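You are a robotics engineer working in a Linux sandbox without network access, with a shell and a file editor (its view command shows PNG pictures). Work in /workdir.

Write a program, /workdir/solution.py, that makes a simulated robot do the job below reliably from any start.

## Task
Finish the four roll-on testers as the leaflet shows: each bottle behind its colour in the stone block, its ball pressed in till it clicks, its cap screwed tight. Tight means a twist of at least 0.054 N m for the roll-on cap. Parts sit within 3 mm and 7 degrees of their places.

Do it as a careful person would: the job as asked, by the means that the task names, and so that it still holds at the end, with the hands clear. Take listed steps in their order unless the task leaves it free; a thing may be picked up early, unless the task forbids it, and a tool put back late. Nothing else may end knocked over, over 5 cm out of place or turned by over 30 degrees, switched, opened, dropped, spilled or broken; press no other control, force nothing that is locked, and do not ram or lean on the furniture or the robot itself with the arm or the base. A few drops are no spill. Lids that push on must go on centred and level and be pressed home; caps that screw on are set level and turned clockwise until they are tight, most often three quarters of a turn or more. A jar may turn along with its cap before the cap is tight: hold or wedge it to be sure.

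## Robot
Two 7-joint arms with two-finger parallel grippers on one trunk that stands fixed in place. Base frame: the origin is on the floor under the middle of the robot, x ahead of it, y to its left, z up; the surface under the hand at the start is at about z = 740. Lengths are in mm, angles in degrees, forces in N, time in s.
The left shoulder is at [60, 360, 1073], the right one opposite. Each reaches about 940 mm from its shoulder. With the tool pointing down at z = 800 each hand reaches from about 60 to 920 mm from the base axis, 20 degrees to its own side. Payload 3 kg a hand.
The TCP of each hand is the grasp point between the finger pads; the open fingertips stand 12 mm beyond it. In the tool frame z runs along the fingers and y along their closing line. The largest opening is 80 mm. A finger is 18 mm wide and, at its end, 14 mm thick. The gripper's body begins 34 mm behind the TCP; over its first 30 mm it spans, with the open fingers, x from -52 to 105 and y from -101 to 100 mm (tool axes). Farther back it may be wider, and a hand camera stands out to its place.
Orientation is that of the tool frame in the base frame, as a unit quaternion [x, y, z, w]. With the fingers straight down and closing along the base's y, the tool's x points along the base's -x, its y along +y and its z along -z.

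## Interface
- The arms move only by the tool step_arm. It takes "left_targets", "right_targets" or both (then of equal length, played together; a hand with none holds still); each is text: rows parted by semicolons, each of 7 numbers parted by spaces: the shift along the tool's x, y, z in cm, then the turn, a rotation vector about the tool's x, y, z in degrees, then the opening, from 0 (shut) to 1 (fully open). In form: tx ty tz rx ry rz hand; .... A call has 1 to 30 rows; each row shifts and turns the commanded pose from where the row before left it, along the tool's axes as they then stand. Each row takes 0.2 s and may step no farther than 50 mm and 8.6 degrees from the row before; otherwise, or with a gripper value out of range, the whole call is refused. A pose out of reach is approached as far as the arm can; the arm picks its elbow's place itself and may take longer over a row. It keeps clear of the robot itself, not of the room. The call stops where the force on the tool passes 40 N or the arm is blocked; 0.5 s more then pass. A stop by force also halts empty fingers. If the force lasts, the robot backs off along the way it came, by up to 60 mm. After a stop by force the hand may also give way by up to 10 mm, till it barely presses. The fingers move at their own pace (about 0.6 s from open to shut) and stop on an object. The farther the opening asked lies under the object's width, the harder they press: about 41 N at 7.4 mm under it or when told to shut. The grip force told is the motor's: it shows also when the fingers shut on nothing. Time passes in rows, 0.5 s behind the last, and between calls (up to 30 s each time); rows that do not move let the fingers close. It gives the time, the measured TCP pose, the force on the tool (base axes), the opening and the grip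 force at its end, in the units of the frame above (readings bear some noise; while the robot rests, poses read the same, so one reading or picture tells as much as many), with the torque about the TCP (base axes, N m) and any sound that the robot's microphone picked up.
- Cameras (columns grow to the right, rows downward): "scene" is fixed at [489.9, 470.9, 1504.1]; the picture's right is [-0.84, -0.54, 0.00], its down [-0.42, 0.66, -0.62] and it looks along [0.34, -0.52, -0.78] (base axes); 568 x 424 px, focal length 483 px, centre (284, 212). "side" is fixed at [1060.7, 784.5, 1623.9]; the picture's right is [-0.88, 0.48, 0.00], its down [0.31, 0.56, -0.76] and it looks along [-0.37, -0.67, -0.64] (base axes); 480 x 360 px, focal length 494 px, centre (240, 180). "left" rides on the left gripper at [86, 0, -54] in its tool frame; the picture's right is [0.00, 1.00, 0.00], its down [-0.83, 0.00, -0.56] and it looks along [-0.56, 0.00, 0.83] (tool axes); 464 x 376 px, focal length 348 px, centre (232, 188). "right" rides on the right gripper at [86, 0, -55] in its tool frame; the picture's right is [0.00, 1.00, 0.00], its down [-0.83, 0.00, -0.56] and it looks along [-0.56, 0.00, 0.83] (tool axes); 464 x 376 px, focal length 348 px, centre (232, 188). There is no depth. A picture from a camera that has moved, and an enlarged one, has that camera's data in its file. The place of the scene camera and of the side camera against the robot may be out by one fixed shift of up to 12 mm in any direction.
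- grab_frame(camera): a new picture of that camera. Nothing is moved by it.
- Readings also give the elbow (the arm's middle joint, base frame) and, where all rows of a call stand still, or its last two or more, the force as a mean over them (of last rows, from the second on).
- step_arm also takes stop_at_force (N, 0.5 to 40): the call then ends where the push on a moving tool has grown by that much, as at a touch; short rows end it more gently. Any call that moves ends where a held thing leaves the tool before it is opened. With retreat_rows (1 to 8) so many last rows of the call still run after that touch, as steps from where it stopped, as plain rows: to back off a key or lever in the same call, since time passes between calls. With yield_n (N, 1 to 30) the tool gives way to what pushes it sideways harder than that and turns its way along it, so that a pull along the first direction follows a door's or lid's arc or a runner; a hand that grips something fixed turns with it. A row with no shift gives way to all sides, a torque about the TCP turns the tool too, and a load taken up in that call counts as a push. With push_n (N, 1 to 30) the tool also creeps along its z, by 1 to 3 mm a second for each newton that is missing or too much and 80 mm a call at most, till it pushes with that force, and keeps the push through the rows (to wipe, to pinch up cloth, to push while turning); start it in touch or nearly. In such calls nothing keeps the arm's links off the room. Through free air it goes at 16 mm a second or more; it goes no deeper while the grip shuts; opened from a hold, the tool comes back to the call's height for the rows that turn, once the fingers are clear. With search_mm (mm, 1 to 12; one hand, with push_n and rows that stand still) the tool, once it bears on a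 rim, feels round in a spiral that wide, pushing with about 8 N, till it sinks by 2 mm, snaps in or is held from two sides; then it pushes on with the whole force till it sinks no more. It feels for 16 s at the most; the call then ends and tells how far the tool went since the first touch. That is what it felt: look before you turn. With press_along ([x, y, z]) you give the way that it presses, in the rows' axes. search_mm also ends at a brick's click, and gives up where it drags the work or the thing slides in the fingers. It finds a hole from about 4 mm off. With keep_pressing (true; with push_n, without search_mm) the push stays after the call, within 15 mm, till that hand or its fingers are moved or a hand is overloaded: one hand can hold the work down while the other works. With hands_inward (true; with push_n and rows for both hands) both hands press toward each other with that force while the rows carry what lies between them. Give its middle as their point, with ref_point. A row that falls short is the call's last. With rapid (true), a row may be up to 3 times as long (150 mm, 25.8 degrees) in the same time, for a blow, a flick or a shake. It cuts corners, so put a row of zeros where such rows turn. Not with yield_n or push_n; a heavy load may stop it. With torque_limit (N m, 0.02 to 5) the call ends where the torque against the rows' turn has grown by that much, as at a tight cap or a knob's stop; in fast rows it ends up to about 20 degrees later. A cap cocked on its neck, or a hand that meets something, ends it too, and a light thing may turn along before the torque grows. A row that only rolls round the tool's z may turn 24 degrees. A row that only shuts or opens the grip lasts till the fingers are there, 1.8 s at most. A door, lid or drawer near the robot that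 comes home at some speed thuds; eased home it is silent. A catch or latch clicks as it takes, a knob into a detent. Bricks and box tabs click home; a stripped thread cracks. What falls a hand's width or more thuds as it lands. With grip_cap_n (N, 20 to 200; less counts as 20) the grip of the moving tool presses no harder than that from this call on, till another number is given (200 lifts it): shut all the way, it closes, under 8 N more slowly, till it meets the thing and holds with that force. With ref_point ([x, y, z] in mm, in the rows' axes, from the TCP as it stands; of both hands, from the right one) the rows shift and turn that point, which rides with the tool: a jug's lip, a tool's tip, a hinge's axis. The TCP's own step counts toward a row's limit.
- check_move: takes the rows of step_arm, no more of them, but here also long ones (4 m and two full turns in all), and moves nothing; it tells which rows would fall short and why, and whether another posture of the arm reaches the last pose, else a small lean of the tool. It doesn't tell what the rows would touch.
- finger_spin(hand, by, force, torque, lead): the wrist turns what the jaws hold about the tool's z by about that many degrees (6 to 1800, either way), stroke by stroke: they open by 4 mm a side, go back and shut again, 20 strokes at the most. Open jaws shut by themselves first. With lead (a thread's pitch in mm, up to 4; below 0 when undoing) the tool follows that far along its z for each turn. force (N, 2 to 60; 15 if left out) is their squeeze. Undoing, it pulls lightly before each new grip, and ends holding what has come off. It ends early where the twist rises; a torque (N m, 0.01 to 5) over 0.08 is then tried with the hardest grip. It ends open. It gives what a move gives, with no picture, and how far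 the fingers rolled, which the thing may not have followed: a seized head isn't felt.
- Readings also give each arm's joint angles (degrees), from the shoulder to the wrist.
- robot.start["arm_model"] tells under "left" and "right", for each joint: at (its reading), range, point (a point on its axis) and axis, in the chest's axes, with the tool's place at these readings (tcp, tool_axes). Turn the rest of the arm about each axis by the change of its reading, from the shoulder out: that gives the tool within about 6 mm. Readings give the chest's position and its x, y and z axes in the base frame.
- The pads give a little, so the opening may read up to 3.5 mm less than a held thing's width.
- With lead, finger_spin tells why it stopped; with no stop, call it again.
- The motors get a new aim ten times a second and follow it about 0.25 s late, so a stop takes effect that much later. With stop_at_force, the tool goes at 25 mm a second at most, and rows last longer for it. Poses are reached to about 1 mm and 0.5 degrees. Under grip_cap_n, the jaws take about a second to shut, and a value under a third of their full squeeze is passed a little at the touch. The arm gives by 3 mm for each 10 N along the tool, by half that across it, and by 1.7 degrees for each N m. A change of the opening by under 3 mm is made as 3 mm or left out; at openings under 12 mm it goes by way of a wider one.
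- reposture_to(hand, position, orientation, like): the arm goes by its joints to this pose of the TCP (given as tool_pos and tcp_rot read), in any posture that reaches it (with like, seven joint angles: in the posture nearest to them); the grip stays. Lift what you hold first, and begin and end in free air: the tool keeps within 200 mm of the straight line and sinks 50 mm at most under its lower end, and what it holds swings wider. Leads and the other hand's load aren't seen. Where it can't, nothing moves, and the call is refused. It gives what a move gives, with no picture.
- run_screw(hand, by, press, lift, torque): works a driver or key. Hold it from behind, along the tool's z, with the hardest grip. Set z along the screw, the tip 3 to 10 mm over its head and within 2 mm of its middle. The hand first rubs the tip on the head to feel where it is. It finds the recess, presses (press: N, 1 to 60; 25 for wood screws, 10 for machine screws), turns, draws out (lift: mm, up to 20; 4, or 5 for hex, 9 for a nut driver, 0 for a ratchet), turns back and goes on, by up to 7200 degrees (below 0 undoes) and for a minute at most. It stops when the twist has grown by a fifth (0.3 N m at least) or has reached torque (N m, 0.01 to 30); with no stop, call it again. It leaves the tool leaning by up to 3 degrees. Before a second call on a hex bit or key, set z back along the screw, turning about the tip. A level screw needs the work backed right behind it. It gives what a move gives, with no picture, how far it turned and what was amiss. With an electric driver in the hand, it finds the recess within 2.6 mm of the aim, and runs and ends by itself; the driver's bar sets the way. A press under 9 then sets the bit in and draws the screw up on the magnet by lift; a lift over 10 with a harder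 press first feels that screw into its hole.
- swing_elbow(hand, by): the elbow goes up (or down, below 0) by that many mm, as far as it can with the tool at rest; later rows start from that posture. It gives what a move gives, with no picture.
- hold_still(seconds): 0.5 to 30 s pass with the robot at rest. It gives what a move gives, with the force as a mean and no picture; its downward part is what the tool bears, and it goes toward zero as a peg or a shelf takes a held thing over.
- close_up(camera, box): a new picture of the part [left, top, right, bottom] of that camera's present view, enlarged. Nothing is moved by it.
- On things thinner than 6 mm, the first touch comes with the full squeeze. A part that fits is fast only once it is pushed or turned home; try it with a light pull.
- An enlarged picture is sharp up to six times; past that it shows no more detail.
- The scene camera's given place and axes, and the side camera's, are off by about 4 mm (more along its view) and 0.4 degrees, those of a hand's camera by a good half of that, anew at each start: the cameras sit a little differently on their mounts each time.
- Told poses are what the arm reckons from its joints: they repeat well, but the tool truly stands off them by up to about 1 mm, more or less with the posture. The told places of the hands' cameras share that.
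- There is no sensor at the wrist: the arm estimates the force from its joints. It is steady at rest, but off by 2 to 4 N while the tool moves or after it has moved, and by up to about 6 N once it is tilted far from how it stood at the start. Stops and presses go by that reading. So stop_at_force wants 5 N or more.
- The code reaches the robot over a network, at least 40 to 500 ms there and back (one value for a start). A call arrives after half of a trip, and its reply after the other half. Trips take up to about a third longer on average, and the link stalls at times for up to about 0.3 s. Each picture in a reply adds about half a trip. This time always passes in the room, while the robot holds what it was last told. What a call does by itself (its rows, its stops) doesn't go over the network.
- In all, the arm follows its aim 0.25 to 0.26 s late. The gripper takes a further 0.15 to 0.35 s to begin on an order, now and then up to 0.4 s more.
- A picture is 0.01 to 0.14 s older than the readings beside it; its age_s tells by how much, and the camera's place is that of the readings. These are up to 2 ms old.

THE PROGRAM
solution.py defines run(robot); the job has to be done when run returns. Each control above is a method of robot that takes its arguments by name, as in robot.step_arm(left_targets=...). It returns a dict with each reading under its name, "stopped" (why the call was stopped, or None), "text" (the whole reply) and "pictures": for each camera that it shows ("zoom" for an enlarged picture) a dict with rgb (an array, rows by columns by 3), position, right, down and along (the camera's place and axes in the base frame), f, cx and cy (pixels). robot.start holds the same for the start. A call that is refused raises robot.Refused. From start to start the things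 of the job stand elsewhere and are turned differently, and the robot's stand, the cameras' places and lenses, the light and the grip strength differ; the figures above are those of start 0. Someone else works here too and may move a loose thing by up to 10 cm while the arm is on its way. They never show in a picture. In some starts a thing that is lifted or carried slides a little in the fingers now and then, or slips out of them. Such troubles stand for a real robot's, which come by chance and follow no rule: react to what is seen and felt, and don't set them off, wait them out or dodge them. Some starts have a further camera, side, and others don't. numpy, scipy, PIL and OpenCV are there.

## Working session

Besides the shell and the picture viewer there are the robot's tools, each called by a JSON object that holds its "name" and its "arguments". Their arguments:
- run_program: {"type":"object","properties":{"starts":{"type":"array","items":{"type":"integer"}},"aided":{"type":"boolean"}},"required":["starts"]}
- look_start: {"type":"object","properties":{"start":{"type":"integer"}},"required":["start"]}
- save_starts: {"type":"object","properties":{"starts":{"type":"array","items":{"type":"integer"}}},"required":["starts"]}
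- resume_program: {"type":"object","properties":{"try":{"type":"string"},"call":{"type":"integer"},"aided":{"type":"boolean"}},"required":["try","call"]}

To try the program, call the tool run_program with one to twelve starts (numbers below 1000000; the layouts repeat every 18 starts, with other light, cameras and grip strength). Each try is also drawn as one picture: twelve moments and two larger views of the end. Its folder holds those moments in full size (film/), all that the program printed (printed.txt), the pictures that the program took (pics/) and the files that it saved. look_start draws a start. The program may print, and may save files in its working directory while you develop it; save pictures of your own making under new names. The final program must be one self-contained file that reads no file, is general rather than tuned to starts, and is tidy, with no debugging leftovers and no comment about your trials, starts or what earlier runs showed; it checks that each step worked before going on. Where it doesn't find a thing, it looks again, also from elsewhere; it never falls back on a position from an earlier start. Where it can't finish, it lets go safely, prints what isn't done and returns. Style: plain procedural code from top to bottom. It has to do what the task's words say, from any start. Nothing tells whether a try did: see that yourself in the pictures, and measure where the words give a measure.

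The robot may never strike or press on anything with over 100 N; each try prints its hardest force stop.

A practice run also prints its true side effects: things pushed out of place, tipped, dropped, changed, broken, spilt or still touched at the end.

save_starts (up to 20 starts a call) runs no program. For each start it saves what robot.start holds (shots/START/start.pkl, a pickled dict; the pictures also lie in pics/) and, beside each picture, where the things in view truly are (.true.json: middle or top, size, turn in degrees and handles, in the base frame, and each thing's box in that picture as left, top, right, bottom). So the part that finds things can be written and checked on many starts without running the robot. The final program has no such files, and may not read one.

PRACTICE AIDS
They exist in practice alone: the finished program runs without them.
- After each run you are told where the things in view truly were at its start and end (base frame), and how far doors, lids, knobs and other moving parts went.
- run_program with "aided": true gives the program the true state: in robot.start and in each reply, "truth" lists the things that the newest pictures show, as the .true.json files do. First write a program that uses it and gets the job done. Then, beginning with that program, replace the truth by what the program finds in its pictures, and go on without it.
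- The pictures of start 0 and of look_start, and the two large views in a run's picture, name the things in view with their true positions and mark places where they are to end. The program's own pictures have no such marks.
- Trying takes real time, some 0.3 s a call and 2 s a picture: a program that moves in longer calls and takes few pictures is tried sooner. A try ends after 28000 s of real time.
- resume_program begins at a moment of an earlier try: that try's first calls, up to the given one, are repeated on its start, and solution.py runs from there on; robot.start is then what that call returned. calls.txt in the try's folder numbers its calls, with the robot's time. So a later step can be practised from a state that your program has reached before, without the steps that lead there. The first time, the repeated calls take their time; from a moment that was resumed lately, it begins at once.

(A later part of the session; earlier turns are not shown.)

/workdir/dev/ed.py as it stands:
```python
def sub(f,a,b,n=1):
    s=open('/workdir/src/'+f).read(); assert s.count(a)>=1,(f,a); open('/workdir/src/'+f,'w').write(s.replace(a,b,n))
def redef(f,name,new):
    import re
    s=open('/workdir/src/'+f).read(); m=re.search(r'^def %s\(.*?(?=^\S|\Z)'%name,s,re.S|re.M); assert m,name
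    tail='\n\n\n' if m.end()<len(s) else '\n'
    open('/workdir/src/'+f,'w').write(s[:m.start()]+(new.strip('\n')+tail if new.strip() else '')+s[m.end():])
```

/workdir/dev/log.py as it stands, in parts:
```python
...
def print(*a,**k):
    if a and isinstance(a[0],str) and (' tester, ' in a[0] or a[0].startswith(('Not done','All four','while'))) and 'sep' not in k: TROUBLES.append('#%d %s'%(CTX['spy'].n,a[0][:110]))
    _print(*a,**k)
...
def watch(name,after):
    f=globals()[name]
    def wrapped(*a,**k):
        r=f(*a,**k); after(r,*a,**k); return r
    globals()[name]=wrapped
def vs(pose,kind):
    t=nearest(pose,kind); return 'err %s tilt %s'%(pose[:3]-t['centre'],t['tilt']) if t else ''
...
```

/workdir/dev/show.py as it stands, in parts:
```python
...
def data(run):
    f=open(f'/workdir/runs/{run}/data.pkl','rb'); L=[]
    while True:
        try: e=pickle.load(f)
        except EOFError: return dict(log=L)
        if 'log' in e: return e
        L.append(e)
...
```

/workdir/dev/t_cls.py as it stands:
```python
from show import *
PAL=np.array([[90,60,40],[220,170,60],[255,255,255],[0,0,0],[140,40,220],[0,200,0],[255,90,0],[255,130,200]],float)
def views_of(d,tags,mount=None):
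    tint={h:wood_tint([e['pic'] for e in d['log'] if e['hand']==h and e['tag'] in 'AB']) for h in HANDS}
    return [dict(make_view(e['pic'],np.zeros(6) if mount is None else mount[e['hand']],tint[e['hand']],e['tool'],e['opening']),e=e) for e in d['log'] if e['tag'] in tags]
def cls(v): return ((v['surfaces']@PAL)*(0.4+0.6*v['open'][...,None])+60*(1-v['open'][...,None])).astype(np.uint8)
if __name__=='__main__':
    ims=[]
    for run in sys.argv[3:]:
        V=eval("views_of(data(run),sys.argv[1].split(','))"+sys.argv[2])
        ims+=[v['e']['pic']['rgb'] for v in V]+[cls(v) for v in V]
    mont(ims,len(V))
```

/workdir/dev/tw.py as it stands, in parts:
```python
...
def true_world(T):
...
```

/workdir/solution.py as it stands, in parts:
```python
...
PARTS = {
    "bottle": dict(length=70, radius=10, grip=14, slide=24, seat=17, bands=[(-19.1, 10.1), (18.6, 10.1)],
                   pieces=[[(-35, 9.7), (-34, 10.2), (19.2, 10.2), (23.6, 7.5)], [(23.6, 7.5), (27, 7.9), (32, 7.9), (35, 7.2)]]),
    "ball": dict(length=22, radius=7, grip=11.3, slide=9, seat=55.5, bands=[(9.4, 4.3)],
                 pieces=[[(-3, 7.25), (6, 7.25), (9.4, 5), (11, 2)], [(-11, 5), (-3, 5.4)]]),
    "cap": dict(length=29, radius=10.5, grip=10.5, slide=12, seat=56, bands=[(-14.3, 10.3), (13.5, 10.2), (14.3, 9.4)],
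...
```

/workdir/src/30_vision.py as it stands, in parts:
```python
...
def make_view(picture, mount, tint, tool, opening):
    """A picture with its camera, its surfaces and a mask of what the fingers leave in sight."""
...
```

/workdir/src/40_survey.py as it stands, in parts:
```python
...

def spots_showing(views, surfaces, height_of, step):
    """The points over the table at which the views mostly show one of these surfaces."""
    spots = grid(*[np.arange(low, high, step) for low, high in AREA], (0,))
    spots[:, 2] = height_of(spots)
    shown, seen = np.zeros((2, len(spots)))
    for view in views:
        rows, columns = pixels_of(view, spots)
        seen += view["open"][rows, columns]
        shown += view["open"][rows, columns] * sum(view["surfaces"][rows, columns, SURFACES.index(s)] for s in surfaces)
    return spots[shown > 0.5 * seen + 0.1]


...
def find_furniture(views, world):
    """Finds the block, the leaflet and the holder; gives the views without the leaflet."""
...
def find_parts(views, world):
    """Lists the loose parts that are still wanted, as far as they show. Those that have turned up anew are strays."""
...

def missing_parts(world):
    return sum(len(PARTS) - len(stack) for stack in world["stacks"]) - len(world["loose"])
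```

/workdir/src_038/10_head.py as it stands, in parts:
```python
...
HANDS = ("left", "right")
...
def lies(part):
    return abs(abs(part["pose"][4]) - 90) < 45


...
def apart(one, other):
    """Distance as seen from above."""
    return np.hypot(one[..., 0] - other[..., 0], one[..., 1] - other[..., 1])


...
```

```bash
cd /workdir; cat src/60_skills.py
```

```text
# ---------------------------------------------------------------- looking round

SURVEY_POSES = [(600, 150, 340, 0, -22), (460, 190, 340, 0, 0), PARKED]
FURTHER_POSES = [(520, 60, 260, -30, -35), (500, 330, 300, 20, -35), (660, 300, 280, 0, -15), (660, 40, 240, -40, -15)]


def take_view(rig, hand, around=None):
    """A new view from the hand's camera; with around, an enlarged one of the 40 mm round that point of a view."""
    robot, tool, opening = rig["robot"], tool_pose(rig, hand), reading(rig, hand, "opening")
    if around is None:
        picture = robot.grab_frame(camera=hand)["pictures"][hand]
        if rig["tint"][hand] is None:
            rig["tint"][hand] = wood_tint([picture])
        return make_view(picture, rig["mount"][hand], rig["tint"][hand], tool, opening)
    view, point = around
    size = np.array(view["open"].shape[::-1])
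    half = size / size[1] * max(25 * view["focal"] / np.linalg.norm(point - view["position"]), 35)
    middle = np.clip(project(view, point), half, size - half)
    picture = robot.close_up(camera=hand, box=[int(edge) for edge in (*middle - half, *middle + half)])["pictures"]["zoom"]
    return make_view(picture, rig["mount"][hand], None, tool, opening)


def views_from(rig, hand, world, poses, opening=80.0):
    """Views from those of the poses that the hand can safely take."""
    park(rig, other(hand), world)
    rig["opening"][hand] = opening
    views = []
    for pose in poses:
        if slack(rig, hand, pose) > 0 and clearances(rig, hand, world, pose, opening).min() > opening / 7:
            if can_reach(rig, hand, route(rig, hand, world, tool_pose(rig, hand), pose)):
                travel(rig, hand, world, pose, tolerance=5)
                views.append(take_view(rig, hand))
    return views


def set_up_camera(rig, hand, world, far_views):
    """Finds how the camera really sits on the hand, from views of the block all round."""
    block = world["block"]
    outward = bearing(block[:3] - rig["shoulder"][hand])
    poses = [backed_off(np.array([*block[:3], outward + SIDE[hand] * turn, tilt]), 112)
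             for turn, tilt in ((70, 0), (0, 22), (0, -18), (-80, 0), (-150, -15), (-160, 0))]
    mount, block = fit_mount(views_from(rig, hand, world, poses) + far_views, block)
    rig["mount"][hand] = mount
    return block[2] - BLOCK_SIZE[2]


def survey(rig, world):
    """Finds everything on the table, looking from further places while something is missing."""
    views = {hand: [] for hand in HANDS}
    for poses in (SURVEY_POSES, FURTHER_POSES):
        for hand in sorted(HANDS, key=lambda hand: abs(tool_pose(rig, hand)[1])):
            views[hand] += views_from(rig, hand, world, [mirrored(hand, world, pose) for pose in poses])
        sight = find_furniture(sum(views.values(), []), world)
        if world["block"] is None:
            continue
        if not world["set_up"]:
            world["table"] = np.mean([set_up_camera(rig, hand, world, views[hand]) for hand in HANDS[::-1]])
            world["set_up"] = True
            views = {hand: [mounted(view, rig["mount"][hand]) for view in views[hand]] for hand in HANDS}
            sight = find_furniture(sum(views.values(), []), world)
        find_parts(sight, world)
        if missing_parts(world) <= 0 and world["leaflet"] is not None:
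            return
    if world["block"] is None:
        raise Trouble("the block is nowhere to be seen")


def examine(rig, hand, world, part):
    """Takes a close look at a loose part and corrects its pose, a cap's ends included."""
    view = take_view(rig, hand)
    pose, quality = locate(view, part, part["colour"] or part["kind"], 9, ground(world, part["pose"][None, :3])[0] - 0.5)
    if quality < 0.4:
        world["doubted"].append(part["pose"])
        raise Trouble(f"the {part['kind']} is not where it was seen")
    if part["kind"] == "cap" and upturned(view, pose) > -0.4:
        view = take_view(rig, hand, (view, pose[:3]))
        pose = fit(view, dict(part, pose=pose), (1, 1, 0.3, 3 * lies(part), 0), (1, 0.6))[0]
        if upturned(view, pose) > (0 if lies(part) else 0.4):
            pose[4] = wrap(pose[4] + 180)
    part["pose"] = pose


def inspect(rig, world, part):
    """Looks at a part from several sides to tell how it has come to rest."""
    hand, poses = look_poses(rig, world, part)
    views = views_from(rig, hand, world, poses, 40)
    pose, score = recognise(views, world, part) if views else (None, 0)
    if score < 0.45:
        world["doubted"].append(part["pose"])
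        raise Trouble(f"the {part['kind']} does not show from close by")
    part["pose"] = pose


def is_flat(view, world, slot):
    """Whether a view meets a hole at too low an angle to tell its distance."""
    return elevation(view["position"] - to_base(world["block"], HOLES[slot])[0]) < 42


def sight_block(view, world):
    """Corrects the block's pose from a close view; tells whether it showed there."""
    sight = without([view], fitted_parts(world), 2)[0]
    poses = world["block"] + grid((-5, 0, 5), (-5, 0, 5), (0,), (-3, 0, 3), (0,))
    pose, score = best_match([sight], "block", poses, 3, 2)
    if score < 0.35:
        return False
    pose, quality, _ = fit(sight, dict(kind="block", pose=pose), (3, 3, 0.7, 2, 0),
                           expected=np.array([*pose[:2], world["table"] + BLOCK_SIZE[2], *pose[3:]]))
    shows = quality > (0.4 if apart(pose, world["block"]) < 4 else 0.55)
    if shows:
        world["block"] = pose
    return shows


def sight_bottle(view, world, slot):
    """The pose of a bottle in the block, from a close view. A flat view only tells how far it stands to the side."""
    flat = is_flat(view, world, slot)
    if not flat:
        sight_block(view, world)
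    seat = seat_pose(world, slot, "bottle")
    nearer = [part for part in fitted_parts(world) if apart(part["pose"], seat) > 6 and
              apart(part["pose"], view["position"]) < apart(seat, view["position"])]
    over = [part for part in fitted_parts(world) if apart(part["pose"], seat) < 6 and part["kind"] != "bottle"]
    pose, quality = locate(without([view], nearer + over, 2)[0], dict(kind="bottle", pose=seat),
                           COLOURS[slot] + " in block", 4 - flat, world["block"][2] + 1)
    if flat:
        across = np.cross(view["position"] - seat[:3], [0, 0, 1])
        return seat + np.append(across, [0, 0]) * (quality > 0.45) * ((pose - seat)[:3] @ across) / (across @ across)
    if quality < 0.35:
        if ("bottle", slot) not in world["done"]:
            world["stacks"][slot].clear()
        raise Trouble("the bottle is not where it was seen")
    return pose


# ---------------------------------------------------------------- handling parts

def downward(rig, hand):
    return Rotation.from_quat(reading(rig, hand, "tcp_rot")).inv().apply([0, 0, -1]).round(4).tolist()


def feel_to(rig, hand, pose, force):
    """Goes slowly toward a pose till something is felt; tells whether it was."""
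    stopped = play(rig, hand, rows_along(rig, hand, between(tool_pose(rig, hand), [pose], 5, 2)), stop_at_force=force)
    check_hold(rig, hand)
    return bool(stopped)


def press(rig, hand, force, rows, **options):
    """Plays rows while pushing straight down, then eases the push off."""
    play(rig, hand, rows, push_n=force, press_along=downward(rig, hand), **options)
    if force > 10:
        play(rig, hand, still(5), push_n=1.5, press_along=downward(rig, hand))
    check_hold(rig, hand)


def holds(rig, hand):
    return -5 < reading(rig, hand, "opening") - rig["load"][hand]["width"] < 1.5


def check_hold(rig, hand):
    load = rig["load"][hand]
    if load is not None and not holds(rig, hand):
        raise Trouble(f"the {load['kind']} is not in the fingers")


def lift(rig, hand, rise):
    stopped = play(rig, hand, rows_up(rig, hand, rise, 12))
    check_hold(rig, hand)
    if stopped:
        raise Trouble(f"the {hand} arm was stopped: {stopped}")


def close_on(rig, hand, grasp, load):
    """Brings the open fingers round a part and shuts them on it."""
    if feel_to(rig, hand, grasp, 8) and np.linalg.norm((tool_pose(rig, hand) - grasp)[:3]) > 3:
        raise Trouble(f"the fingers met something on the way to the {load['kind']}")
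    set_opening(rig, hand, 0)
    rig["load"][hand] = load
    check_hold(rig, hand)


def let_go(rig, hand):
    load, rig["load"][hand] = rig["load"][hand], None
    set_opening(rig, hand, load["opening"])


def shed_cap(rig, hand):
    """Lets go of a cap on its bottle and sinks a little. A cap jammed in a pad holds the hand up, and is rocked off."""
    top = tool_pose(rig, hand)[2]
    rig["load"][hand], rig["opening"][hand] = None, approach_opening("cap")
    rows = still(2)
    for rock in (5, 7, 9, 11):
        play(rig, hand, rows + rows_up(rig, hand, -3, 1.5))
        if top - tool_pose(rig, hand)[2] > 1.8:
            return
        rows = [[0, 0, 0, 0, way * rock / 2, 0] for way in (1, 1, -1, -1, -1, -1, 1, 1)]
    raise Trouble("the cap hangs on a finger")


def pick_up(rig, world, part, seat):
    """Takes a loose part off its place; gives the plan for it."""
    for _ in range(4):
        plan = choose_plan(rig, world, part, seat)
        hand, planned = plan["hand"], part["pose"]
        rig["opening"][hand] = plan["load"]["opening"]
        travel(rig, hand, world, backed_off(plan["grasp"], look_rise(part)), tolerance=2)
        examine(rig, hand, world, part)
        if apart(part["pose"], planned) < 4 and np.abs(wrap(part["pose"] - planned)[3:]).max() < 8:
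            break
    else:
        raise Trouble(f"the {part['kind']} shows in another pose at each look")
    grasp, load = grasp_pose(part, plan["grasp"][3], *plan["grip"])
    move(rig, hand, [backed_off(grasp, look_rise(part) - 8)])
    close_on(rig, hand, grasp, load)
    world["loose"] = [each for each in world["loose"] if each is not part]
    lift(rig, hand, 15)
    return plan


def sight_load(rig, hand, view):
    """Corrects the pose of the part in the fingers from a view of it; gives the view without that part."""
    tool, load = tool_pose(rig, hand), rig["load"][hand]
    pose = slid_pose(view, tool, load)
    rig["load"][hand] = dict(load, offset=to_frame(tool, pose[:3]), tilt=pose[4] - tool[4] * (not load["turn"]))
    return without([view], [dict(kind=load["kind"], pose=pose)], 3)[0]


def set_down(rig, hand, world, part, goal, release):
    """Puts the held part on the table."""
    travel(rig, hand, world, backed_off(release, place_rise(part["kind"])), tolerance=2)
    sight_load(rig, hand, take_view(rig, hand))
    load = rig["load"][hand]
    release = release_pose(facing_as(goal, load) if abs(goal[4]) == 90 else goal, load, release[3])
    move(rig, hand, [release + UP * 10], tolerance=2)
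    feel_to(rig, hand, release - UP * 4, 5)
    let_go(rig, hand)
    move(rig, hand, [backed_off(tool_pose(rig, hand), look_rise(part))], tolerance=3)
    world["loose"].append(dict(part, pose=goal, shifted=True, stray=goal[4] % 90 != 0))


def aim(rig, hand, world, slot, yaw):
    """Holds the part over its seat and looks at both; gives the tool's pose that would bring it home."""
    kind = rig["load"][hand]["kind"]
    seat = seat_pose(world, slot, kind)
    for _ in range(3):
        waiting = backed_off(release_pose(seat, rig["load"][hand], yaw), place_rise(kind))
        travel(rig, hand, world, waiting, tolerance=2)
        view = sight_load(rig, hand, take_view(rig, hand))
        if kind != "bottle":
            seat[:2] = sight_bottle(view, world, slot)[:2]
        elif is_flat(view, world, slot) or sight_block(view, world):
            seat = seat_pose(world, slot, kind)
        else:
            raise Trouble("the block is not where it was seen")
        release = release_pose(seat, rig["load"][hand], yaw)
        if np.abs(backed_off(release, place_rise(kind)) - waiting).max() < 5:
            return release
    raise Trouble(f"the {kind} does not come to rest over its place")


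def put_in(rig, hand, world, slot, yaw):
    """Lowers the held part into or onto its seat, feeling round for the way in where it meets a rim."""
    kind = rig["load"][hand]["kind"]
    entry, inside = {"bottle": (HOLE_DEPTH, 11), "ball": (STEM, 5.5), "cap": (25, THREAD_RISE + 3)}[kind]
    for search in (3, 5, 7):
        release = aim(rig, hand, world, slot, yaw)
        move(rig, hand, [release + UP * (entry + 12), release + UP * (entry + 5)], tolerance=0.6, stop_at_force=12)
        if not feel_to(rig, hand, release - UP * 7, 6):
            lift(rig, hand, entry + 20)
            raise Trouble(f"the {kind} finds nothing to rest on")
        if tool_pose(rig, hand)[2] - release[2] > inside:
            press(rig, hand, 9, still(2), search_mm=search)
        if tool_pose(rig, hand)[2] - release[2] < inside:
            return
        lift(rig, hand, entry + 20)
    raise Trouble(f"the {kind} does not go into its place")


def expect(world, kind, slot):
    """Notes that a part is in its place, or may be."""
    world["stacks"][slot].setdefault(kind, THREAD_RISE if kind == "cap" else 0)


def choose_part(rig, world, kind, slot):
    """The handiest loose part for a slot. Where there is none, it is to be felt for in the slot itself."""
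    parts = [part for part in world["loose"] if part["kind"] == kind and part["colour"] in (None, COLOURS[slot])]
    if not parts:
        expect(world, kind, slot)
        raise Trouble(f"no {kind} is to be seen")
    part = min(parts, key=lambda part: apart(part["pose"], seat_pose(world, slot, kind)) + 300 * lies(part)
               + 600 * part.get("stray", 0) - 2000 * ("shifted" in part))
    if part.get("stray") or (lies(part) and kind != "cap"):
        inspect(rig, world, part)
    part["stray"] = True
    return part


def bring(rig, world, kind, slot):
    """Takes a loose part of this kind to a slot and presses it in; gives the hand, which then stands over it."""
    for _ in range(4):
        part, seat = choose_part(rig, world, kind, slot), seat_pose(world, slot, kind)
        plan = pick_up(rig, world, part, seat)
        hand = plan["hand"]
        if plan["goal"] is seat:
            break
        set_down(rig, hand, world, part, plan["goal"], plan["release"])
    else:
        raise Trouble(f"the {kind} cannot be brought to its place")
    rig["clicked"] = False
    put_in(rig, hand, world, slot, plan["release"][3])
    expect(world, kind, slot)
    if kind == "cap":
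        shed_cap(rig, hand)
    else:
        press(rig, hand, {"bottle": 12, "ball": 28}[kind], still(5))
        let_go(rig, hand)
    lift(rig, hand, 12)
    move(rig, hand, [backed_off(tool_pose(rig, hand), 38)], tolerance=3)
    return hand


def sits_home(rig, hand, world, kind, slot):
    """Looks whether the bottle stands in its hole, or whether a ball that has clicked shows on it."""
    view = take_view(rig, hand)
    bottle = sight_bottle(view, world, slot)
    if kind == "bottle":
        return apart(bottle, seat_pose(world, slot, kind)) < 2.5
    ball = bottle + UP * (PARTS["ball"]["seat"] - PARTS["bottle"]["seat"])
    return rig["clicked"] and match([view], "ball on bottle", ball[None])[0] > 0.5


def look_from(rig, hand, world, look, slot):
    """Takes the hand to a pose over a bottle in the block; gives the bottle's pose and the view."""
    travel(rig, hand, world, look, tolerance=2)
    view = take_view(rig, hand)
    return sight_bottle(view, world, slot), view


def tap(rig, hand, look, bottle, kind, force):
    """Presses shut fingertips on the top part of a tester; gives how far that stands over its seat."""
    top = bottle[2] + PARTS[kind]["seat"] - PARTS["bottle"]["seat"] + PARTS[kind]["length"] / 2
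    touch = np.array([*bottle[:2], top + pad_drop(look[4]), *look[3:]])
    move(rig, hand, [touch + UP * 28], tolerance=1)
    set_opening(rig, hand, 0)
    if feel_to(rig, hand, touch - UP * 9, 5) and force and -2.5 < tool_pose(rig, hand)[2] - touch[2] < 10:
        press(rig, hand, force, still(6))
    rise = tool_pose(rig, hand)[2] - touch[2]
    lift(rig, hand, 25)
    return rise


def push_home(rig, world, kind, slot):
    """Feels whether a part is in its place; a bottle or a ball is pressed down there."""
    part = dict(kind=kind, pose=seat_pose(world, slot, kind))
    hand, _, look = best_arc(rig, world, part, [1])
    rig["opening"][hand] = approach_opening(kind)
    bottle, _ = look_from(rig, hand, world, look, slot)
    rise = tap(rig, hand, look, bottle, kind, 0 if kind == "cap" else 30)
    if rise < -2.5 or (kind == "bottle" and rise > 10):
        del world["stacks"][slot][kind]
        raise Trouble(f"the {kind} is not in its place")
    if rise > 2.5 and kind != "cap":
        raise Trouble(f"the {kind} stands {rise:.1f} mm too high")


def label_shades(view, pose):
    """The colours round the side of a bottle's label that faces the camera."""
    angles = np.radians(bearing(to_frame(pose, view["position"])) + np.arange(-70, 71, 10))
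    points = np.stack(np.broadcast_arrays(10 * np.cos(angles), 10 * np.sin(angles), np.arange(-12, 10)[:, None]), -1)
    return view["surfaces"][(*pixels_of(view, to_base(pose, points)), SURFACES.index("pale"))].mean(0)


def turn_cap(rig, hand, arc, bottle, angle, force):
    """Turns a cap clockwise, stroke by stroke, while pressing its bottle on the seat to keep that from turning."""
    cap = dict(kind="cap", pose=bottle + UP * (PARTS["cap"]["seat"] - PARTS["bottle"]["seat"] + 1))
    strokes = int(np.ceil(angle / (arc[0, 3] - arc[-1, 3])))
    yaws = arc[0, 3] - np.linspace(0, angle / strokes, int(angle / strokes / 8) + 2)
    poses, loads = zip(*[grasp_pose(cap, yaw, arc[0, 4]) for yaw in yaws])
    move(rig, hand, [backed_off(poses[0], look_rise(cap) - 8)])
    for stroke in range(strokes):
        if stroke:
            move(rig, hand, [tool_pose(rig, hand) + UP * 5, poses[0] + UP * 3], tolerance=2.5)
        close_on(rig, hand, poses[0], loads[0])
        press(rig, hand, force, rows_along(rig, hand, poses[1:] + tool_pose(rig, hand) - poses[0]))
        if tool_pose(rig, hand)[3] > yaws[-1] + 10:
            raise Trouble("the hand was held up while it turned the cap")
        shed_cap(rig, hand)
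    lift(rig, hand, 32)


def screw_tight(rig, world, slot):
    """A cap is tight when it is down and a further turn drags the pressed bottle round with it."""
    part = dict(kind="cap", pose=seat_pose(world, slot, "cap"))
    hand, arc, look = best_arc(rig, world, part, range(4, 17))
    rig["opening"][hand] = approach_opening("cap")
    bottle, _ = look_from(rig, hand, world, look, slot)
    turn_cap(rig, hand, arc, bottle, THREAD_TURN, 7)
    bottle, view = look_from(rig, hand, world, look, slot)
    for _ in range(6):
        before = label_shades(view, bottle)
        turn_cap(rig, hand, arc, bottle, 130, 25)
        bottle, view = look_from(rig, hand, world, look, slot)
        if np.abs(label_shades(view, bottle) - before).sum() > 2.5:
            break
    else:
        raise Trouble("the cap does not come to a stop")
    rise = tap(rig, hand, look, bottle, "cap", 0)
    if abs(rise) > 2.5:
        raise Trouble(f"the cap stands {rise:.1f} mm off its height")


def finish(rig, world, kind, slot):
    """Does one step for one tester and checks it."""
    hand = None if kind in world["stacks"][slot] else bring(rig, world, kind, slot)
    if hand is None or (kind != "cap" and not sits_home(rig, hand, world, kind, slot)):
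        push_home(rig, world, kind, slot)
    if kind == "cap":
        screw_tight(rig, world, slot)


def free_hands(rig, world):
    """Puts down what a hand still holds, and lifts both hands clear. What was lost over its place may be in it."""
    for hand in HANDS:
        load = rig["load"][hand]
        if load is not None:
            part = dict(kind=load["kind"], colour=load["colour"], pose=held_pose(tool_pose(rig, hand), load))
            slot = np.argmin(apart(to_base(world["block"], HOLES), part["pose"]))
            over = apart(seat_pose(world, slot, part["kind"]), part["pose"]) < 12
            if holds(rig, hand) and not (over and part["kind"] in world["stacks"][slot]):
                lay_aside(rig, hand, world, part)
            else:
                let_go(rig, hand)
                if over and part["colour"] in (None, COLOURS[slot]):
                    expect(world, part["kind"], slot)
        rise = world["table"] + 150 - tool_pose(rig, hand)[2]
        if rise > 0:
            play(rig, hand, rows_up(rig, hand, rise, 20))


def lay_aside(rig, hand, world, part):
    """Puts the held part on a bare place, standing or lying as the grip allows."""
    load, shape = rig["load"][hand], PARTS[part["kind"]]
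    options = []
    for spot in free_spots(world, part):
        goals = [np.array([*spot + [0, 0, shape["length"] / 2], 0, tilt]) for tilt in (0, 180)]
        goals += [np.array([*spot + [0, 0, shape["radius"]], yaw, 90]) for yaw in range(-180, 180, 45)]
        for goal in goals:
            poses, costs = release_options(rig, hand, world, load, goal, [])
            options.append((costs.min(), goal, poses[costs.argmin()]))
    for cost, goal, release in sorted(options, key=lambda option: option[0])[:6]:
        way = route(rig, hand, world, tool_pose(rig, hand), backed_off(release, place_rise(part["kind"])), load)
        if np.isfinite(cost) and can_reach(rig, hand, way + [release]):
            set_down(rig, hand, world, part, goal, release)
            return
    raise Trouble(f"there is no place to put the {part['kind']} down")
```

```bash
cd /workdir; cat dev/log.py dev/inj.py dev/tw.py dev/build.py dev/p.sh dev/ed.py dev/show.py
```

```text
import pickle,sys,traceback,copy
np.set_printoptions(precision=1,suppress=True,linewidth=200)
import resource,time
def LOG(e):
    with open('data.pkl','ab') as f: pickle.dump(e,f)
CTX={}; TROUBLES=[]
_print=print
def print(*a,**k):
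    if a and isinstance(a[0],str) and (' tester, ' in a[0] or a[0].startswith(('Not done','All four','while'))) and 'sep' not in k: TROUBLES.append('#%d %s'%(CTX['spy'].n,a[0][:110]))
    _print(*a,**k)
class Spy:
    def __init__(s,r): s.r=r; s.start=r.start; s.Refused=r.Refused; s.n=0; s.truth=r.start.get('truth')
    def __getattr__(s,name):
        f=getattr(s.r,name)
        def call(**k):
            s.n+=1; r=f(**k); s.last=r
            if r.get('truth') is not None: s.truth=r['truth']
            if 'right_elbow' in r and r['right_elbow'][1]<CTX.get('elb',(0,))[0]: CTX['elb']=r['right_elbow'][1],s.n
            fr=[x.name for x in traceback.extract_stack()[:-1] if x.name not in('call','play','run','_run','<module>','wrapped')][-3:]
            if name in('grab_frame','close_up'):
                rig=CTX['rig']; h=k['camera']; w=CTX.get('world')
                LOG(dict(tag=fr[-2],n=s.n,hand=h,zoom=name=='close_up',pic=r['pictures']['zoom' if name=='close_up' else h],truth=r.get('truth'),tool=tool_pose(rig,h),opening=float(reading(rig,h,'opening')),load=copy.deepcopy(rig['load'][h]),mount=rig['mount'][h].copy(),tint=rig['tint'][h],world=copy.deepcopy({a:b for a,b in w.items() if a!='bare'})))
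                ld=rig['load'][h]
                if ld is not None and r.get('truth'):
                    hp=held_pose(tool_pose(rig,h),ld); t=nearest(hp,ld['kind'])
                    if t: print('    held: true-believed in tool frame',to_frame(tool_pose(rig,h),np.array(t['centre']))-ld['offset'],'tilt',t['tilt'],'believed %.0f'%hp[4])
            elif name=='step_arm':
                h='left' if 'left_targets' in k else 'right'
                if 'shed_cap' in fr:
                    CTX['shed']=CTX.get('shed',0)+1
                    if CTX['shed']>1: TROUBLES.append('#%d stuck cap %s'%(s.n,r[h+'_ft_force'])); print('  STUCK',s.n,r[h+'_tool_pos'],r[h+'_ft_force'])
                else: CTX['shed']=0
                opt={a:b for a,b in k.items() if 'targets' not in a and a!='press_along'}
                if (opt and k.get('push_n')!=1.5 and 'close_on' not in fr and 'turn_cap' not in fr) or r['stopped'] or r.get('heard') or VERBOSE: print('  #%d %.0fs %s %s'%(s.n,r['clock'],'>'.join(fr),h[0]),opt or '',r[h+'_tool_pos'],'F',r[h+'_ft_force'],'g',r[h+'_opening'],(r['stopped'] or '')[:110],r.get('heard') or '')
            elif name=='reposture_to': print('  #%d reposture'%s.n,k['hand'],'j3 %.0f'%(18-2*k['like'][2]),'->',r[k['hand']+'_joint angles'],r['stopped'] or '')
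            elif name=='check_move' and 'fall short' in r['text']: print('  #%d check_move:'%s.n,r['text'][:170])
            return r
        return call
VERBOSE=False
def nearest(pose,kind):
    T=[t for t in (CTX['spy'].truth or []) if (true_part(t) or {}).get('kind')==kind]
    return min(T,key=lambda t:np.linalg.norm(np.array(t['centre'])-pose[:3])) if T else None
def watch(name,after):
    f=globals()[name]
    def wrapped(*a,**k):
        r=f(*a,**k); after(r,*a,**k); return r
    globals()[name]=wrapped
def vs(pose,kind):
    t=nearest(pose,kind); return 'err %s tilt %s'%(pose[:3]-t['centre'],t['tilt']) if t else ''
watch('make_rig',lambda r,*a:CTX.update(rig=r))
_free=free_hands
def free_hands(rig,world): CTX['world']=world; return _free(rig,world)
watch('survey',lambda r,rig,w:print('#%d SURVEY table %.1f'%(CTX['spy'].n,w['table']),'block',w['block'],'holder',w['holder'],'leaflet',w['leaflet'],'missing',missing_parts(w),w['stacks'],'\n     ',*['%s%s'%(p['colour'] or p['kind'],p['pose'].round().astype(int)) for p in w['loose']]))
watch('set_up_camera',lambda r,rig,h,*a:print('mount',h,rig['mount'][h],'table %.1f'%r))
watch('choose_plan',lambda p,rig,w,part,seat:print('#%d plan'%CTX['spy'].n,part['colour'] or part['kind'],p['hand'],'cost %.0f'%p['cost'],p['grasp'],p['release'],'' if p['goal'] is seat else 'RELAY'))
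watch('best_arc',lambda r,*a:print('#%d arc'%CTX['spy'].n,r[0],r[1][0],r[1][-1,3],'look',r[2][3]))
watch('locate',lambda r,v,p,name,*a:print('    locate',name,r[0],'moved',(r[0]-p['pose'])[:4],'q %.2f'%r[1],vs(r[0],p['kind'])))
watch('upturned',lambda r,*a:print('    upturned %.2f'%r))
watch('slid_pose',lambda r,v,tool,ld:np.abs(r-held_pose(tool,ld)).max()>0.01 and print('    SLID',to_frame(tool*[1,1,1,1,0],r[:3])-to_frame(tool*[1,1,1,1,0],held_pose(tool,ld)[:3]),r[4]-held_pose(tool,ld)[4],vs(r,ld['kind'])))
watch('sight_block',lambda r,v,w:print('    block',r,w['block']))

watch('aim',lambda r,*a:print('    release',r))
watch('sits_home',lambda r,rig,h,w,kind,slot:print('    sits_home',kind,slot,r))
watch('tap',lambda r,rig,h,look,b,kind,f:print('    tap',kind,'rise %.1f'%r,'tilt',look[4],'true z',(nearest(b+UP*39,kind) or {}).get('centre')))
watch('look_from',lambda r,*a:(lambda c,b:c and b and print('    cap-bottle yaw %d'%wrap(c['yaw']-b['yaw']),'bottle yaw',b['yaw'],'cap z',c['centre'][2]))(nearest(r[0]+UP*39,'cap'),nearest(r[0],'bottle')))
watch('label_shades',lambda r,*a:print('    label',(r*10).astype(int)))
_run=run
def run(robot):
    spy=CTX['spy']=Spy(robot)
    try: _run(spy)
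    except Exception: traceback.print_exc(file=sys.stdout)
    print('elbow min y',CTX.get('elb'))
    print('calls',spy.n)
    TROUBLES.append('elbow %s rss %d cpu %d'%(CTX.get('elb'),resource.getrusage(resource.RUSAGE_SELF).ru_maxrss//1024,time.process_time()))
    print(' '*2600); print(*TROUBLES[-16:],sep='\n')
import random
_travel=travel
INJ=dict(plan=None,n={})
def travel(rig,hand,world,pose,tolerance=0.8):
    ld=rig['load'][hand]
    if INJ['plan'] is None:
        rnd=INJ['rnd']=random.Random(int(abs(rig['robot'].start['left_tool_pos'][0]*1000+rig['robot'].start['right_tool_pos'][1]*77)))
        INJ['plan']={k:rnd.sample(range(1,5),n) for k,n in DROPS.items()}
    names=[x.name for x in traceback.extract_stack()]
    if ld is not None and 'aim' in names and is_far(tool_pose(rig,hand),pose):
        k=ld['kind']; INJ['n'][k]=INJ['n'].get(k,0)+1
        if INJ['n'][k] in INJ['plan'][k]:
            way=route(rig,hand,world,tool_pose(rig,hand),pose,ld); f=INJ['rnd'].uniform(0,0.9)
            mid=way[1]*(1-f)+way[2]*f
            move(rig,hand,way[:2]+[mid],tolerance=5)
            TROUBLES.append('#%d INJECT drop %s at %s'%(CTX['spy'].n,k,mid)); _print(TROUBLES[-1])
            rig['opening'][hand]=2*PARTS[k]['radius']+4; play(rig,hand,[[0.8,0,0,0,0,0]]*5)
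            set_opening(rig,hand,0)
            raise Trouble('injected')
    return _travel(rig,hand,world,pose,tolerance)
DROPS=dict(bottle=2,ball=1,cap=1)
NAMES={'lave':'purple','mint':'green','cale':'orange','rose':'pink'}
def true_part(t):
    n=t['name']; c=np.array(t['centre'],float)
    pose=np.array([*c,t['yaw'],-t['tilt']],float)
    if 'roll-on bottle' in n: return dict(kind='bottle',colour=NAMES[n[:4]],pose=pose)
    if n=='roller ball': return dict(kind='ball',colour=None,pose=pose)
    if n=='roll-on cap': return dict(kind='cap',colour=None,pose=pose)
def true_world(T):
    w=dict(table=740.,block=None,holder=None,leaflet=None,loose=[],stacks=[{} for _ in range(4)])
    for t in T:
        n=t['name']; c=np.array(t['centre'],float); p=true_part(t)
        if p:
            if p['kind']=='cap' and p['pose'][2]<760: p['pose'][2]=750.4 if t['tilt']>45 else 754.5
            w['loose'].append(p)
        elif 'block' in n: w['block']=np.array([*c[:2],768,t['yaw'],0])
        elif 'holder' in n: w['holder']=np.array([*c[:2],762,t['yaw'],0])
        elif 'leaflet' in n: w['leaflet']=np.array([*to_base([*c[:2],740,t['yaw'],0],[0,-96.5,0])[0],t['yaw'],0])
    return w
import sys,glob
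def build(extra=(),out='solution.py',skip=()):
    parts=[open(f).read().rstrip('\n') for f in sorted(glob.glob('/workdir/src/*.py')) if not any(k in f for k in skip)]+[open(f).read().rstrip('\n') for f in extra]
    open('/workdir/'+out,'w').write('\n\n\n'.join(parts)+'\n')
if __name__=='__main__': build(sys.argv[1:])
#!/bin/bash
# p.sh RUN [from-regex]
grep -v '^\.*$' /workdir/runs/$1/printed.txt | grep -v 'close_on>feel_to.*g [0-9.]* *$' | sed -e "s/the force on the tool changed.*/touch/; s/stopped in row [0-9]* ([a-z]* hand): //; s/; the commanded.*//; s/{'stop_at_force': \([0-9]*\)}/sf\1/; s/{'push_n': \([0-9]*\)}/p\1/; s/finish>//; s/bring>//; s/  */ /g" | awk -v r="${2:-.}" '$0~r{f=1} f' | cut -c1-${3:-170}
def sub(f,a,b,n=1):
    s=open('/workdir/src/'+f).read(); assert s.count(a)>=1,(f,a); open('/workdir/src/'+f,'w').write(s.replace(a,b,n))
def redef(f,name,new):
    import re
    s=open('/workdir/src/'+f).read(); m=re.search(r'^def %s\(.*?(?=^\S|\Z)'%name,s,re.S|re.M); assert m,name
    tail='\n\n\n' if m.end()<len(s) else '\n'
    open('/workdir/src/'+f,'w').write(s[:m.start()]+(new.strip('\n')+tail if new.strip() else '')+s[m.end():])
from lib import *
def mont(ims,cols,f='/workdir/view/a.png',scale=1):
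    h=max(i.shape[0] for i in ims); w=max(i.shape[1] for i in ims); rows=-(-len(ims)//cols)
    M=np.zeros((rows*h,cols*w,3),np.uint8)
    for k,i in enumerate(ims): M[k//cols*h:k//cols*h+i.shape[0],k%cols*w:k%cols*w+i.shape[1]]=i
    if scale!=1: M=cv2.resize(M,None,fx=scale,fy=scale,interpolation=cv2.INTER_AREA if scale<1 else cv2.INTER_CUBIC)
    save(f,M)
def data(run):
    f=open(f'/workdir/runs/{run}/data.pkl','rb'); L=[]
    while True:
        try: e=pickle.load(f)
        except EOFError: return dict(log=L)
        if 'log' in e: return e
        L.append(e)
if __name__=='__main__':
    d=data(sys.argv[1]); tags=sys.argv[2].split(',')
    mont([e['pic']['rgb'] for e in d['log'] if e['tag'] in tags],int(sys.argv[3]),scale=float(sys.argv[4]))
def view_of(e): return make_view(e['pic'],e['mount'],None if e['zoom'] else e['tint'],e['tool'],e['opening'])
def overlay(view,things,floor=0,scale=2,crop=None):
    im=cv2.resize(view['rgb'].clip(0,255).astype(np.uint8),None,fx=scale,fy=scale,interpolation=cv2.INTER_CUBIC)
    im=(255*(im/255.)**0.7).astype(np.uint8)
    for k,t in enumerate(things):
        try: _,px,_=visible_outline(view,t,floor)
        except Trouble: continue
        for p in px: cv2.circle(im,tuple(int(c) for c in p*scale),1,[(0,255,0),(255,0,0),(0,200,255)][k%3],-1)
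    if crop:
        c=(project(view,things[0]['pose'][:3])*scale).astype(int); h=int(crop*scale)
        im=cv2.copyMakeBorder(im,h,h,h,h,0)[max(c[1],0):max(c[1],0)+2*h,max(c[0],0):max(c[0],0)+2*h]
    return im
```

```bash
cd /workdir; cat dev/lib.py dev/t_sur.py; ls runs | tail -20; ls runs/038; df -h /workdir | tail -1; nproc; free -m
```

```text
import sys,glob,json,pickle,time
for _f in sorted(glob.glob('/workdir/src/*.py')): exec(compile(open(_f).read(),_f,'exec'))
exec(open('/workdir/dev/tw.py').read())
np.set_printoptions(precision=2,suppress=True,linewidth=200)
def truth(s):
    th={}
    for ss in (s%18,s%18+18):
      for f in glob.glob(f'/workdir/shots/{ss}/pics/*.true.json'):
        for t in json.load(open(f))['things']:
            if not any(t['name']==k[0] and np.linalg.norm(np.subtract(t['centre'],k[1]))<5 for k in th): th[(t['name'],tuple(t['centre']))]=t
    return list(th.values())
def fake_rig(s):
    class R: start=pickle.load(open(f'/workdir/shots/{s}/start.pkl','rb'))
    return make_rig(R)
def save(f,rgb): cv2.imwrite(f,np.ascontiguousarray(rgb[:,:,::-1]) if rgb.ndim==3 else rgb)
from t_cls import *
def compare(w,T):
    out=[]
    for n in('block','holder','leaflet'):
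        if w[n] is None or T[n] is None: out.append(f'{n} {w[n]} {T[n]}'); continue
        out.append('%s %.1f/%.1f'%(n,apart(w[n],T[n]),wrap(w[n][3]-T[n][3])))
    for p in w['loose']:
        q=min([q for q in T['loose'] if q['kind']==p['kind'] and q['colour']==p['colour']],key=lambda q:apart(q['pose'],p['pose']))
        out.append('%s%s %.1f%s (%.2f)%s'%((p['colour'] or p['kind']),'L'*int(lies(p)),apart(q['pose'],p['pose']),'/%.0f'%(wrap(2*(p['pose'][3]-q['pose'][3]))/2) if lies(p) else '',p.get('score',0),' WRONG' if lies(p)!=lies(q) or apart(q['pose'],p['pose'])>8 else ''))
    return ', '.join(out)+(' MISSING' if len(w['loose'])!=len(T['loose']) else '')
if __name__=='__main__':
  for run in sys.argv[1:]:
    d=data(run); t0=time.time()
    for e in d['log']:
        if 'opening' not in e:
            p,q,o=e['tool']; M=Rotation.from_quat(q).as_matrix()@FINGERS_DOWN; e['tool']=np.array([*p,np.degrees(np.arctan2(-M[0,1],M[1,1])),np.degrees(np.arctan2(M[2,0],M[2,2]))]); e['opening']=o
    V=views_of(d,'AB'); T=true_world(d['things'])
    w=true_world([]); t1=time.time(); V2=find_furniture(V,w); t2=time.time(); 
    M={}
    for h in HANDS:
        try: M[h],b=fit_mount([v for v in views_of(d,['cal','A','B']) if v['e']['hand']==h],w['block']); print('   ',h,M[h],b[:4]-T['block'][:4])
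        except Trouble as e: print(e); M[h]=np.zeros(6)
    pickle.dump(M,open(f'/workdir/runs/{run}/mount.pkl','wb'))
    V=[mounted(v,M[v['e']['hand']]) for v in V]; t2=time.time(); V2=find_furniture(V,w); find_parts(V2,w)
    print(run,'%.1f %.1f %.1fs'%(t1-t0,t2-t1,time.time()-t2),compare(w,T))
035_start10
035_start11
035_start15
035_start2
035_start7
036_start11
037_start10
037_start13
037_start14
037_start15
037_start16
037_start17
037_start4
037_start5
038_start1
038_start12
038_start3
038_start6
038_start8
038_start9
/dev/vda        252G  4.3G   77G   6% /
2
               total        used        free      shared  buff/cache   available
Mem:            3984         357        3602          13         256        3627
Swap:              0           0           0ls: cannot access 'runs/038': No such file or directory
```

```bash
cd /workdir/dev; cat > t_sc.py <<'E'
from show import *
for run in sys.argv[1:]:
    L=data(run)['log']
    groups=[];cur=[]
    for e in L:
        if e['tag']=='views_from': cur.append(e)
        elif cur: groups.append((cur,e)); cur=[]
    for g,nx in groups[:4]:
        M={h:next((e['mount'] for e in L if e['hand']==h and e['tag']!='views_from'),np.zeros(6)) for h in HANDS}
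        g=[e for e in g if e['tool'][2]>975]
        V=[make_view(e['pic'],M[e['hand']],e['tint'],e['tool'],e['opening']) for e in g]
        w=dict(nx['world']); w['loose']=[]; w['doubted']=[]; w['stacks']=[dict(s) for s in g[0]['world']['stacks']]
        TT={}
        for e in g:
            for t in e['truth'] or []: TT[(t['name'],tuple(np.round(np.array(t['centre'])/8)))]=t
        T=true_world(list(TT.values()))
        find_parts(find_furniture(V,w),w)
        out=[]
        for p in w['loose']:
            c=[q for q in T['loose'] if q['kind']==p['kind'] and q['colour']==p['colour']]
            d=min([apart(q['pose'],p['pose']) for q in c],default=99)
            out.append('%s%s %.2f%s'%((p['colour'] or p['kind'])[:3],'L'*int(lies(p)),p['score'],' OFF%d'%d if d>6 else ''))
        print(run,len(g),missing_parts(w),', '.join(out),flush=True)
E
(python3 t_sc.py 037_start10 037_start13 037_start14 037_start15 038_start1 038_start12 038_start3 > /tmp/a.txt 2>&1 &  python3 t_sc.py 037_start16 037_start17 037_start4 037_start5 038_start6 038_start8 038_start9 > /tmp/b.txt 2>&1; wait); cat /tmp/a.txt /tmp/b.txt
```

```text
Traceback (most recent call last):
  File "/workdir/dev/t_sc.py", line 17, in <module>
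    find_parts(find_furniture(V,w),w)
               ~~~~~~~~~~~~~~^^^^^
  File "/workdir/src/40_survey.py", line 35, in find_furniture
    spots = spots_showing(views, ("green",), lambda spots: table + BLOCK_SIZE[2], 7)
  File "/workdir/src/40_survey.py", line 11, in spots_showing
    shown += view["open"][rows, columns] * sum(view["surfaces"][rows, columns, SURFACES.index(s)] for s in surfaces)
                                           ~~~^^^^^^^^^^^^^^^^^^^^^^^^^^^^^^^^^^^^^^^^^^^^^^^^^^^^^^^^^^^^^^^^^^^^^^
  File "/workdir/src/40_survey.py", line 11, in <genexpr>
    shown += view["open"][rows, columns] * sum(view["surfaces"][rows, columns, SURFACES.index(s)] for s in surfaces)
                                               ~~~~^^^^^^^^^^^^
KeyError: 'surfaces'
Traceback (most recent call last):
  File "/workdir/dev/t_sc.py", line 17, in <module>
    find_parts(find_furniture(V,w),w)
               ~~~~~~~~~~~~~~^^^^^
  File "/workdir/src/40_survey.py", line 35, in find_furniture
    spots = spots_showing(views, ("green",), lambda spots: table + BLOCK_SIZE[2], 7)
  File "/workdir/src/40_survey.py", line 11, in spots_showing
    shown += view["open"][rows, columns] * sum(view["surfaces"][rows, columns, SURFACES.index(s)] for s in surfaces)
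                                           ~~~^^^^^^^^^^^^^^^^^^^^^^^^^^^^^^^^^^^^^^^^^^^^^^^^^^^^^^^^^^^^^^^^^^^^^^
  File "/workdir/src/40_survey.py", line 11, in <genexpr>
    shown += view["open"][rows, columns] * sum(view["surfaces"][rows, columns, SURFACES.index(s)] for s in surfaces)
                                               ~~~~^^^^^^^^^^^^
KeyError: 'surfaces'
```

```bash
cd /workdir/dev; sed -i "s/M\[e\['hand'\]\],e\['tint'\]/M[e['hand']],e['tint'] if e['tint'] is not None else wood_tint([e['pic']])/" t_sc.py
(python3 t_sc.py 037_start10 037_start13 037_start14 037_start15 038_start1 038_start12 038_start3 > /tmp/a.txt 2>&1 &  python3 t_sc.py 037_start16 037_start17 037_start4 037_start5 038_start6 038_start8 038_start9 > /tmp/b.txt 2>&1; wait); cat /tmp/a.txt /tmp/b.txt
```

```text
037_start10 6 0 bal 0.91, bal 0.87, bal 0.85, bal 0.93, pur 0.76, gre 0.47, ora 0.61, pin 0.78, cap 0.83, capL 0.79, cap 0.77, cap 0.75
037_start13 6 0 bal 0.87, bal 0.84, bal 0.84, bal 0.93, pur 0.57, gre 0.52, ora 0.52, pin 0.74, capL 0.70, cap 0.69, cap 0.75, cap 0.80
037_start14 6 0 bal 0.93, bal 0.93, bal 0.92, bal 0.89, pur 0.80, gre 0.72, ora 0.64, pin 0.81, capL 0.83, cap 0.81, cap 0.84, cap 0.77
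037_start15 6 0 bal 0.93, bal 0.92, bal 0.91, bal 0.94, pur 0.73, gre 0.70, ora 0.72, pin 0.90, capL 0.91, capL 0.89, capL 0.87, cap 0.80
038_start1 6 0 bal 0.91, bal 0.86, bal 0.90, bal 0.91, pur 0.60, gre 0.57, ora 0.74, pin 0.75, capL 0.85, capL 0.76, cap 0.76, cap 0.69
038_start1 6 0 bal 0.92, bal 0.90, bal 0.91, bal 0.92, purL 0.82, gre 0.55, ora 0.74, pin 0.75, capL 0.86, capL 0.76, cap 0.69, cap 0.76
038_start1 6 0 bal 0.93, bal 0.88, bal 0.90, bal 0.92, purL 0.83, gre 0.56, ora 0.75, pin 0.75, capL 0.85, capL 0.77, cap 0.68, cap 0.71
038_start1 6 0 bal 0.93, bal 0.92, bal 0.91, bal 0.92, purL 0.82, gre 0.58, ora 0.73, pin 0.76, capL 0.87, capL 0.77, cap 0.69, cap 0.73
038_start12 6 0 bal 0.94, bal 0.94, bal 0.93, bal 0.94, pur 0.69, gre 0.66, ora 0.63, pin 0.71, capL 0.80, cap 0.79, cap 0.74, cap 0.75
038_start12 6 0 bal 0.94, bal 0.94, bal 0.93, bal 0.94, gre 0.65, ora 0.60, pin 0.71, capL 0.81, cap 0.80, cap 0.77, cap 0.76
038_start12 6 -1 bal 0.94, bal 0.94, bal 0.93, bal 0.93, gre 0.54, ora 0.59, pin 0.71, capL 0.79, cap 0.78, cap 0.74, cap 0.74
038_start12 6 -1 bal 0.92, bal 0.93, bal 0.94, bal 0.93, cap 0.82, capL 0.80, cap 0.77, cap 0.75
038_start3 6 0 bal 0.90, bal 0.91, bal 0.89, bal 0.86, pur 0.69, gre 0.71, ora 0.71, pin 0.88, capL 0.89, cap 0.87, cap 0.72, cap 0.74
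038_start3 6 0 bal 0.92, bal 0.93, bal 0.90, bal 0.86, ora 0.69, pin 0.87, capL 0.90, cap 0.88, cap 0.75, cap 0.72
038_start3 6 0 bal 0.91, bal 0.93, bal 0.88, bal 0.92, ora 0.64, pin 0.88, capL 0.90, cap 0.87, cap 0.74, cap 0.72
038_start3 6 0 bal 0.92, bal 0.93, capL 0.89, cap 0.87, cap 0.72, cap 0.72, balL 0.94
037_start16 6 0 bal 0.90, bal 0.93, bal 0.94, bal 0.94, pur 0.85, gre 0.69, ora 0.72, pin 0.81, capL 0.91, capL 0.93, cap 0.88, cap 0.89
037_start16 6 0 bal 0.95, bal 0.92, bal 0.93, bal 0.94, pur 0.87, gre 0.68, ora 0.72, pin 0.79, capL 0.91, capL 0.93, cap 0.89, cap 0.88
037_start16 6 0 bal 0.90, bal 0.94, bal 0.94, bal 0.94, ora 0.73, pin 0.80, capL 0.93, capL 0.93, cap 0.89, cap 0.90
037_start16 6 0 bal 0.89, bal 0.93, bal 0.94, bal 0.94, pin 0.82, capL 0.92, capL 0.93, cap 0.89, cap 0.86
037_start17 6 0 bal 0.88, bal 0.89, bal 0.91, bal 0.93, pur 0.78, gre 0.78, ora 0.66, pin 0.73, capL 0.85, capL 0.86, cap 0.79, cap 0.77
037_start4 6 0 bal 0.91, bal 0.92, bal 0.93, bal 0.92, pur 0.70, gre 0.66, ora 0.73, pin 0.80, cap 0.90, capL 0.86, cap 0.86, cap 0.81
037_start5 6 0 bal 0.90, bal 0.91, bal 0.91, bal 0.91, pur 0.76, gre 0.73, ora 0.57, pin 0.79, capL 0.93, cap 0.87, cap 0.81, cap 0.83
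038_start6 6 0 bal 0.93, bal 0.92, bal 0.91, bal 0.93, pur 0.68, gre 0.74, ora 0.65, pin 0.84, capL 0.85, capL 0.85, cap 0.82, cap 0.75
038_start6 30 0 bal 0.92, bal 0.95, bal 0.88, bal 0.95, purL 0.84, gre 0.76, ora 0.66, pin 0.87, capL 0.88, capL 0.89, cap 0.87, cap 0.78
038_start6 6 0 bal 0.94, bal 0.90, bal 0.89, bal 0.91, purL 0.81, greL 0.63, ora 0.61, pin 0.85, capL 0.86, capL 0.88, cap 0.84, cap 0.75
038_start6 24 0 bal 0.93, bal 0.95, bal 0.92, bal 0.95, purL 0.83, ora 0.68, pin 0.88, capL 0.88, capL 0.89, cap 0.78, cap 0.86
038_start8 6 0 bal 0.89, bal 0.94, bal 0.94, bal 0.94, pur 0.68, gre 0.80, ora 0.63, pin 0.72, capL 0.86, cap 0.82, cap 0.76, cap 0.74
038_start8 6 0 bal 0.90, bal 0.94, bal 0.94, bal 0.94, pur 0.78, gre 0.80, ora 0.65, pin 0.71, capL 0.85, cap 0.82, cap 0.77, cap 0.75
038_start8 6 0 bal 0.88, bal 0.94, bal 0.94, bal 0.94, pur 0.72, gre 0.80, ora 0.63, pin 0.73, capL 0.84, cap 0.82, cap 0.77, cap 0.75
038_start8 6 0 bal 0.90, bal 0.93, bal 0.94, bal 0.94, gre 0.80, ora 0.63, pin 0.74, capL 0.84, cap 0.78, cap 0.84, cap 0.80
038_start9 6 0 bal 0.95, bal 0.94, bal 0.92, bal 0.94, pur 0.74, gre 0.69, ora 0.69, pin 0.90, cap 0.87, cap 0.88, cap 0.84, cap 0.87
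038_start9 18 0 bal 0.96, bal 0.95, bal 0.95, bal 0.96, greL 0.76, ora 0.73, pin 0.93, cap 0.91, cap 0.89, cap 0.89, cap 0.84
038_start9 12 0 bal 0.96, bal 0.96, bal 0.94, bal 0.95, greL 0.76, ora 0.74, pin 0.93, cap 0.90, cap 0.89, cap 0.87, cap 0.85
038_start9 6 0 bal 0.94, bal 0.94, bal 0.93, bal 0.94, greL 0.75, ora 0.70, pin 0.89, cap 0.87, cap 0.87, cap 0.81, cap 0.83
```

```bash
cd /workdir/dev; python3 - <<'E'
from ed import *
redef('40_survey.py','missing_parts','''
def missing_parts(world):
    """How many of the parts that are still wanted have not shown clearly."""
    clear = sum(part["score"] > CLEAR_SCORE[part["kind"]] for part in world["loose"])
    return sum(len(PARTS) - len(stack) for stack in world["stacks"]) - clear
''')
sub('40_survey.py','\ndef spots_showing','\nCLEAR_SCORE = {"bottle": 0.45, "ball": 0.7, "cap": 0.55}\n\n\ndef spots_showing')
s=open('log.py').read()
s=s.replace("*['%s%s'%(p['colour'] or p['kind'],p['pose'].round().astype(int)) for p in w['loose']]","*['%s%s%.2f%s'%(p['colour'] or p['kind'],p['pose'].round().astype(int),p['score'],'S'*int(p.get('stray',0))) for p in w['loose']]")
s=s.replace("watch('upturned'","watch('recognise',lambda r,V,w,p:print('    RECOGNISE',p['kind'],len(V),'from',p['pose'],'->',r[0],'score %.2f'%r[1],vs(r[0],p['kind'])))\nwatch('upturned'")
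s=s.replace("p['grasp'],p['release'],","p['grasp'],p['release'],p['grip'],")
open('log.py','w').write(s)
E
cd ..; head -8 src/40_survey.py; python3 dev/build.py dev/tw.py dev/log.py dev/inj.py; python3 -c "import ast;ast.parse(open('solution.py').read())"
```

```text
# ---------------------------------------------------------------- finding the things on the table

CLEAR_SCORE = {"bottle": 0.45, "ball": 0.7, "cap": 0.55}


def spots_showing(views, surfaces, height_of, step):
    """The points over the table at which the views mostly show one of these surfaces."""
    spots = grid(*[np.arange(low, high, step) for low, high in AREA], (0,))
```

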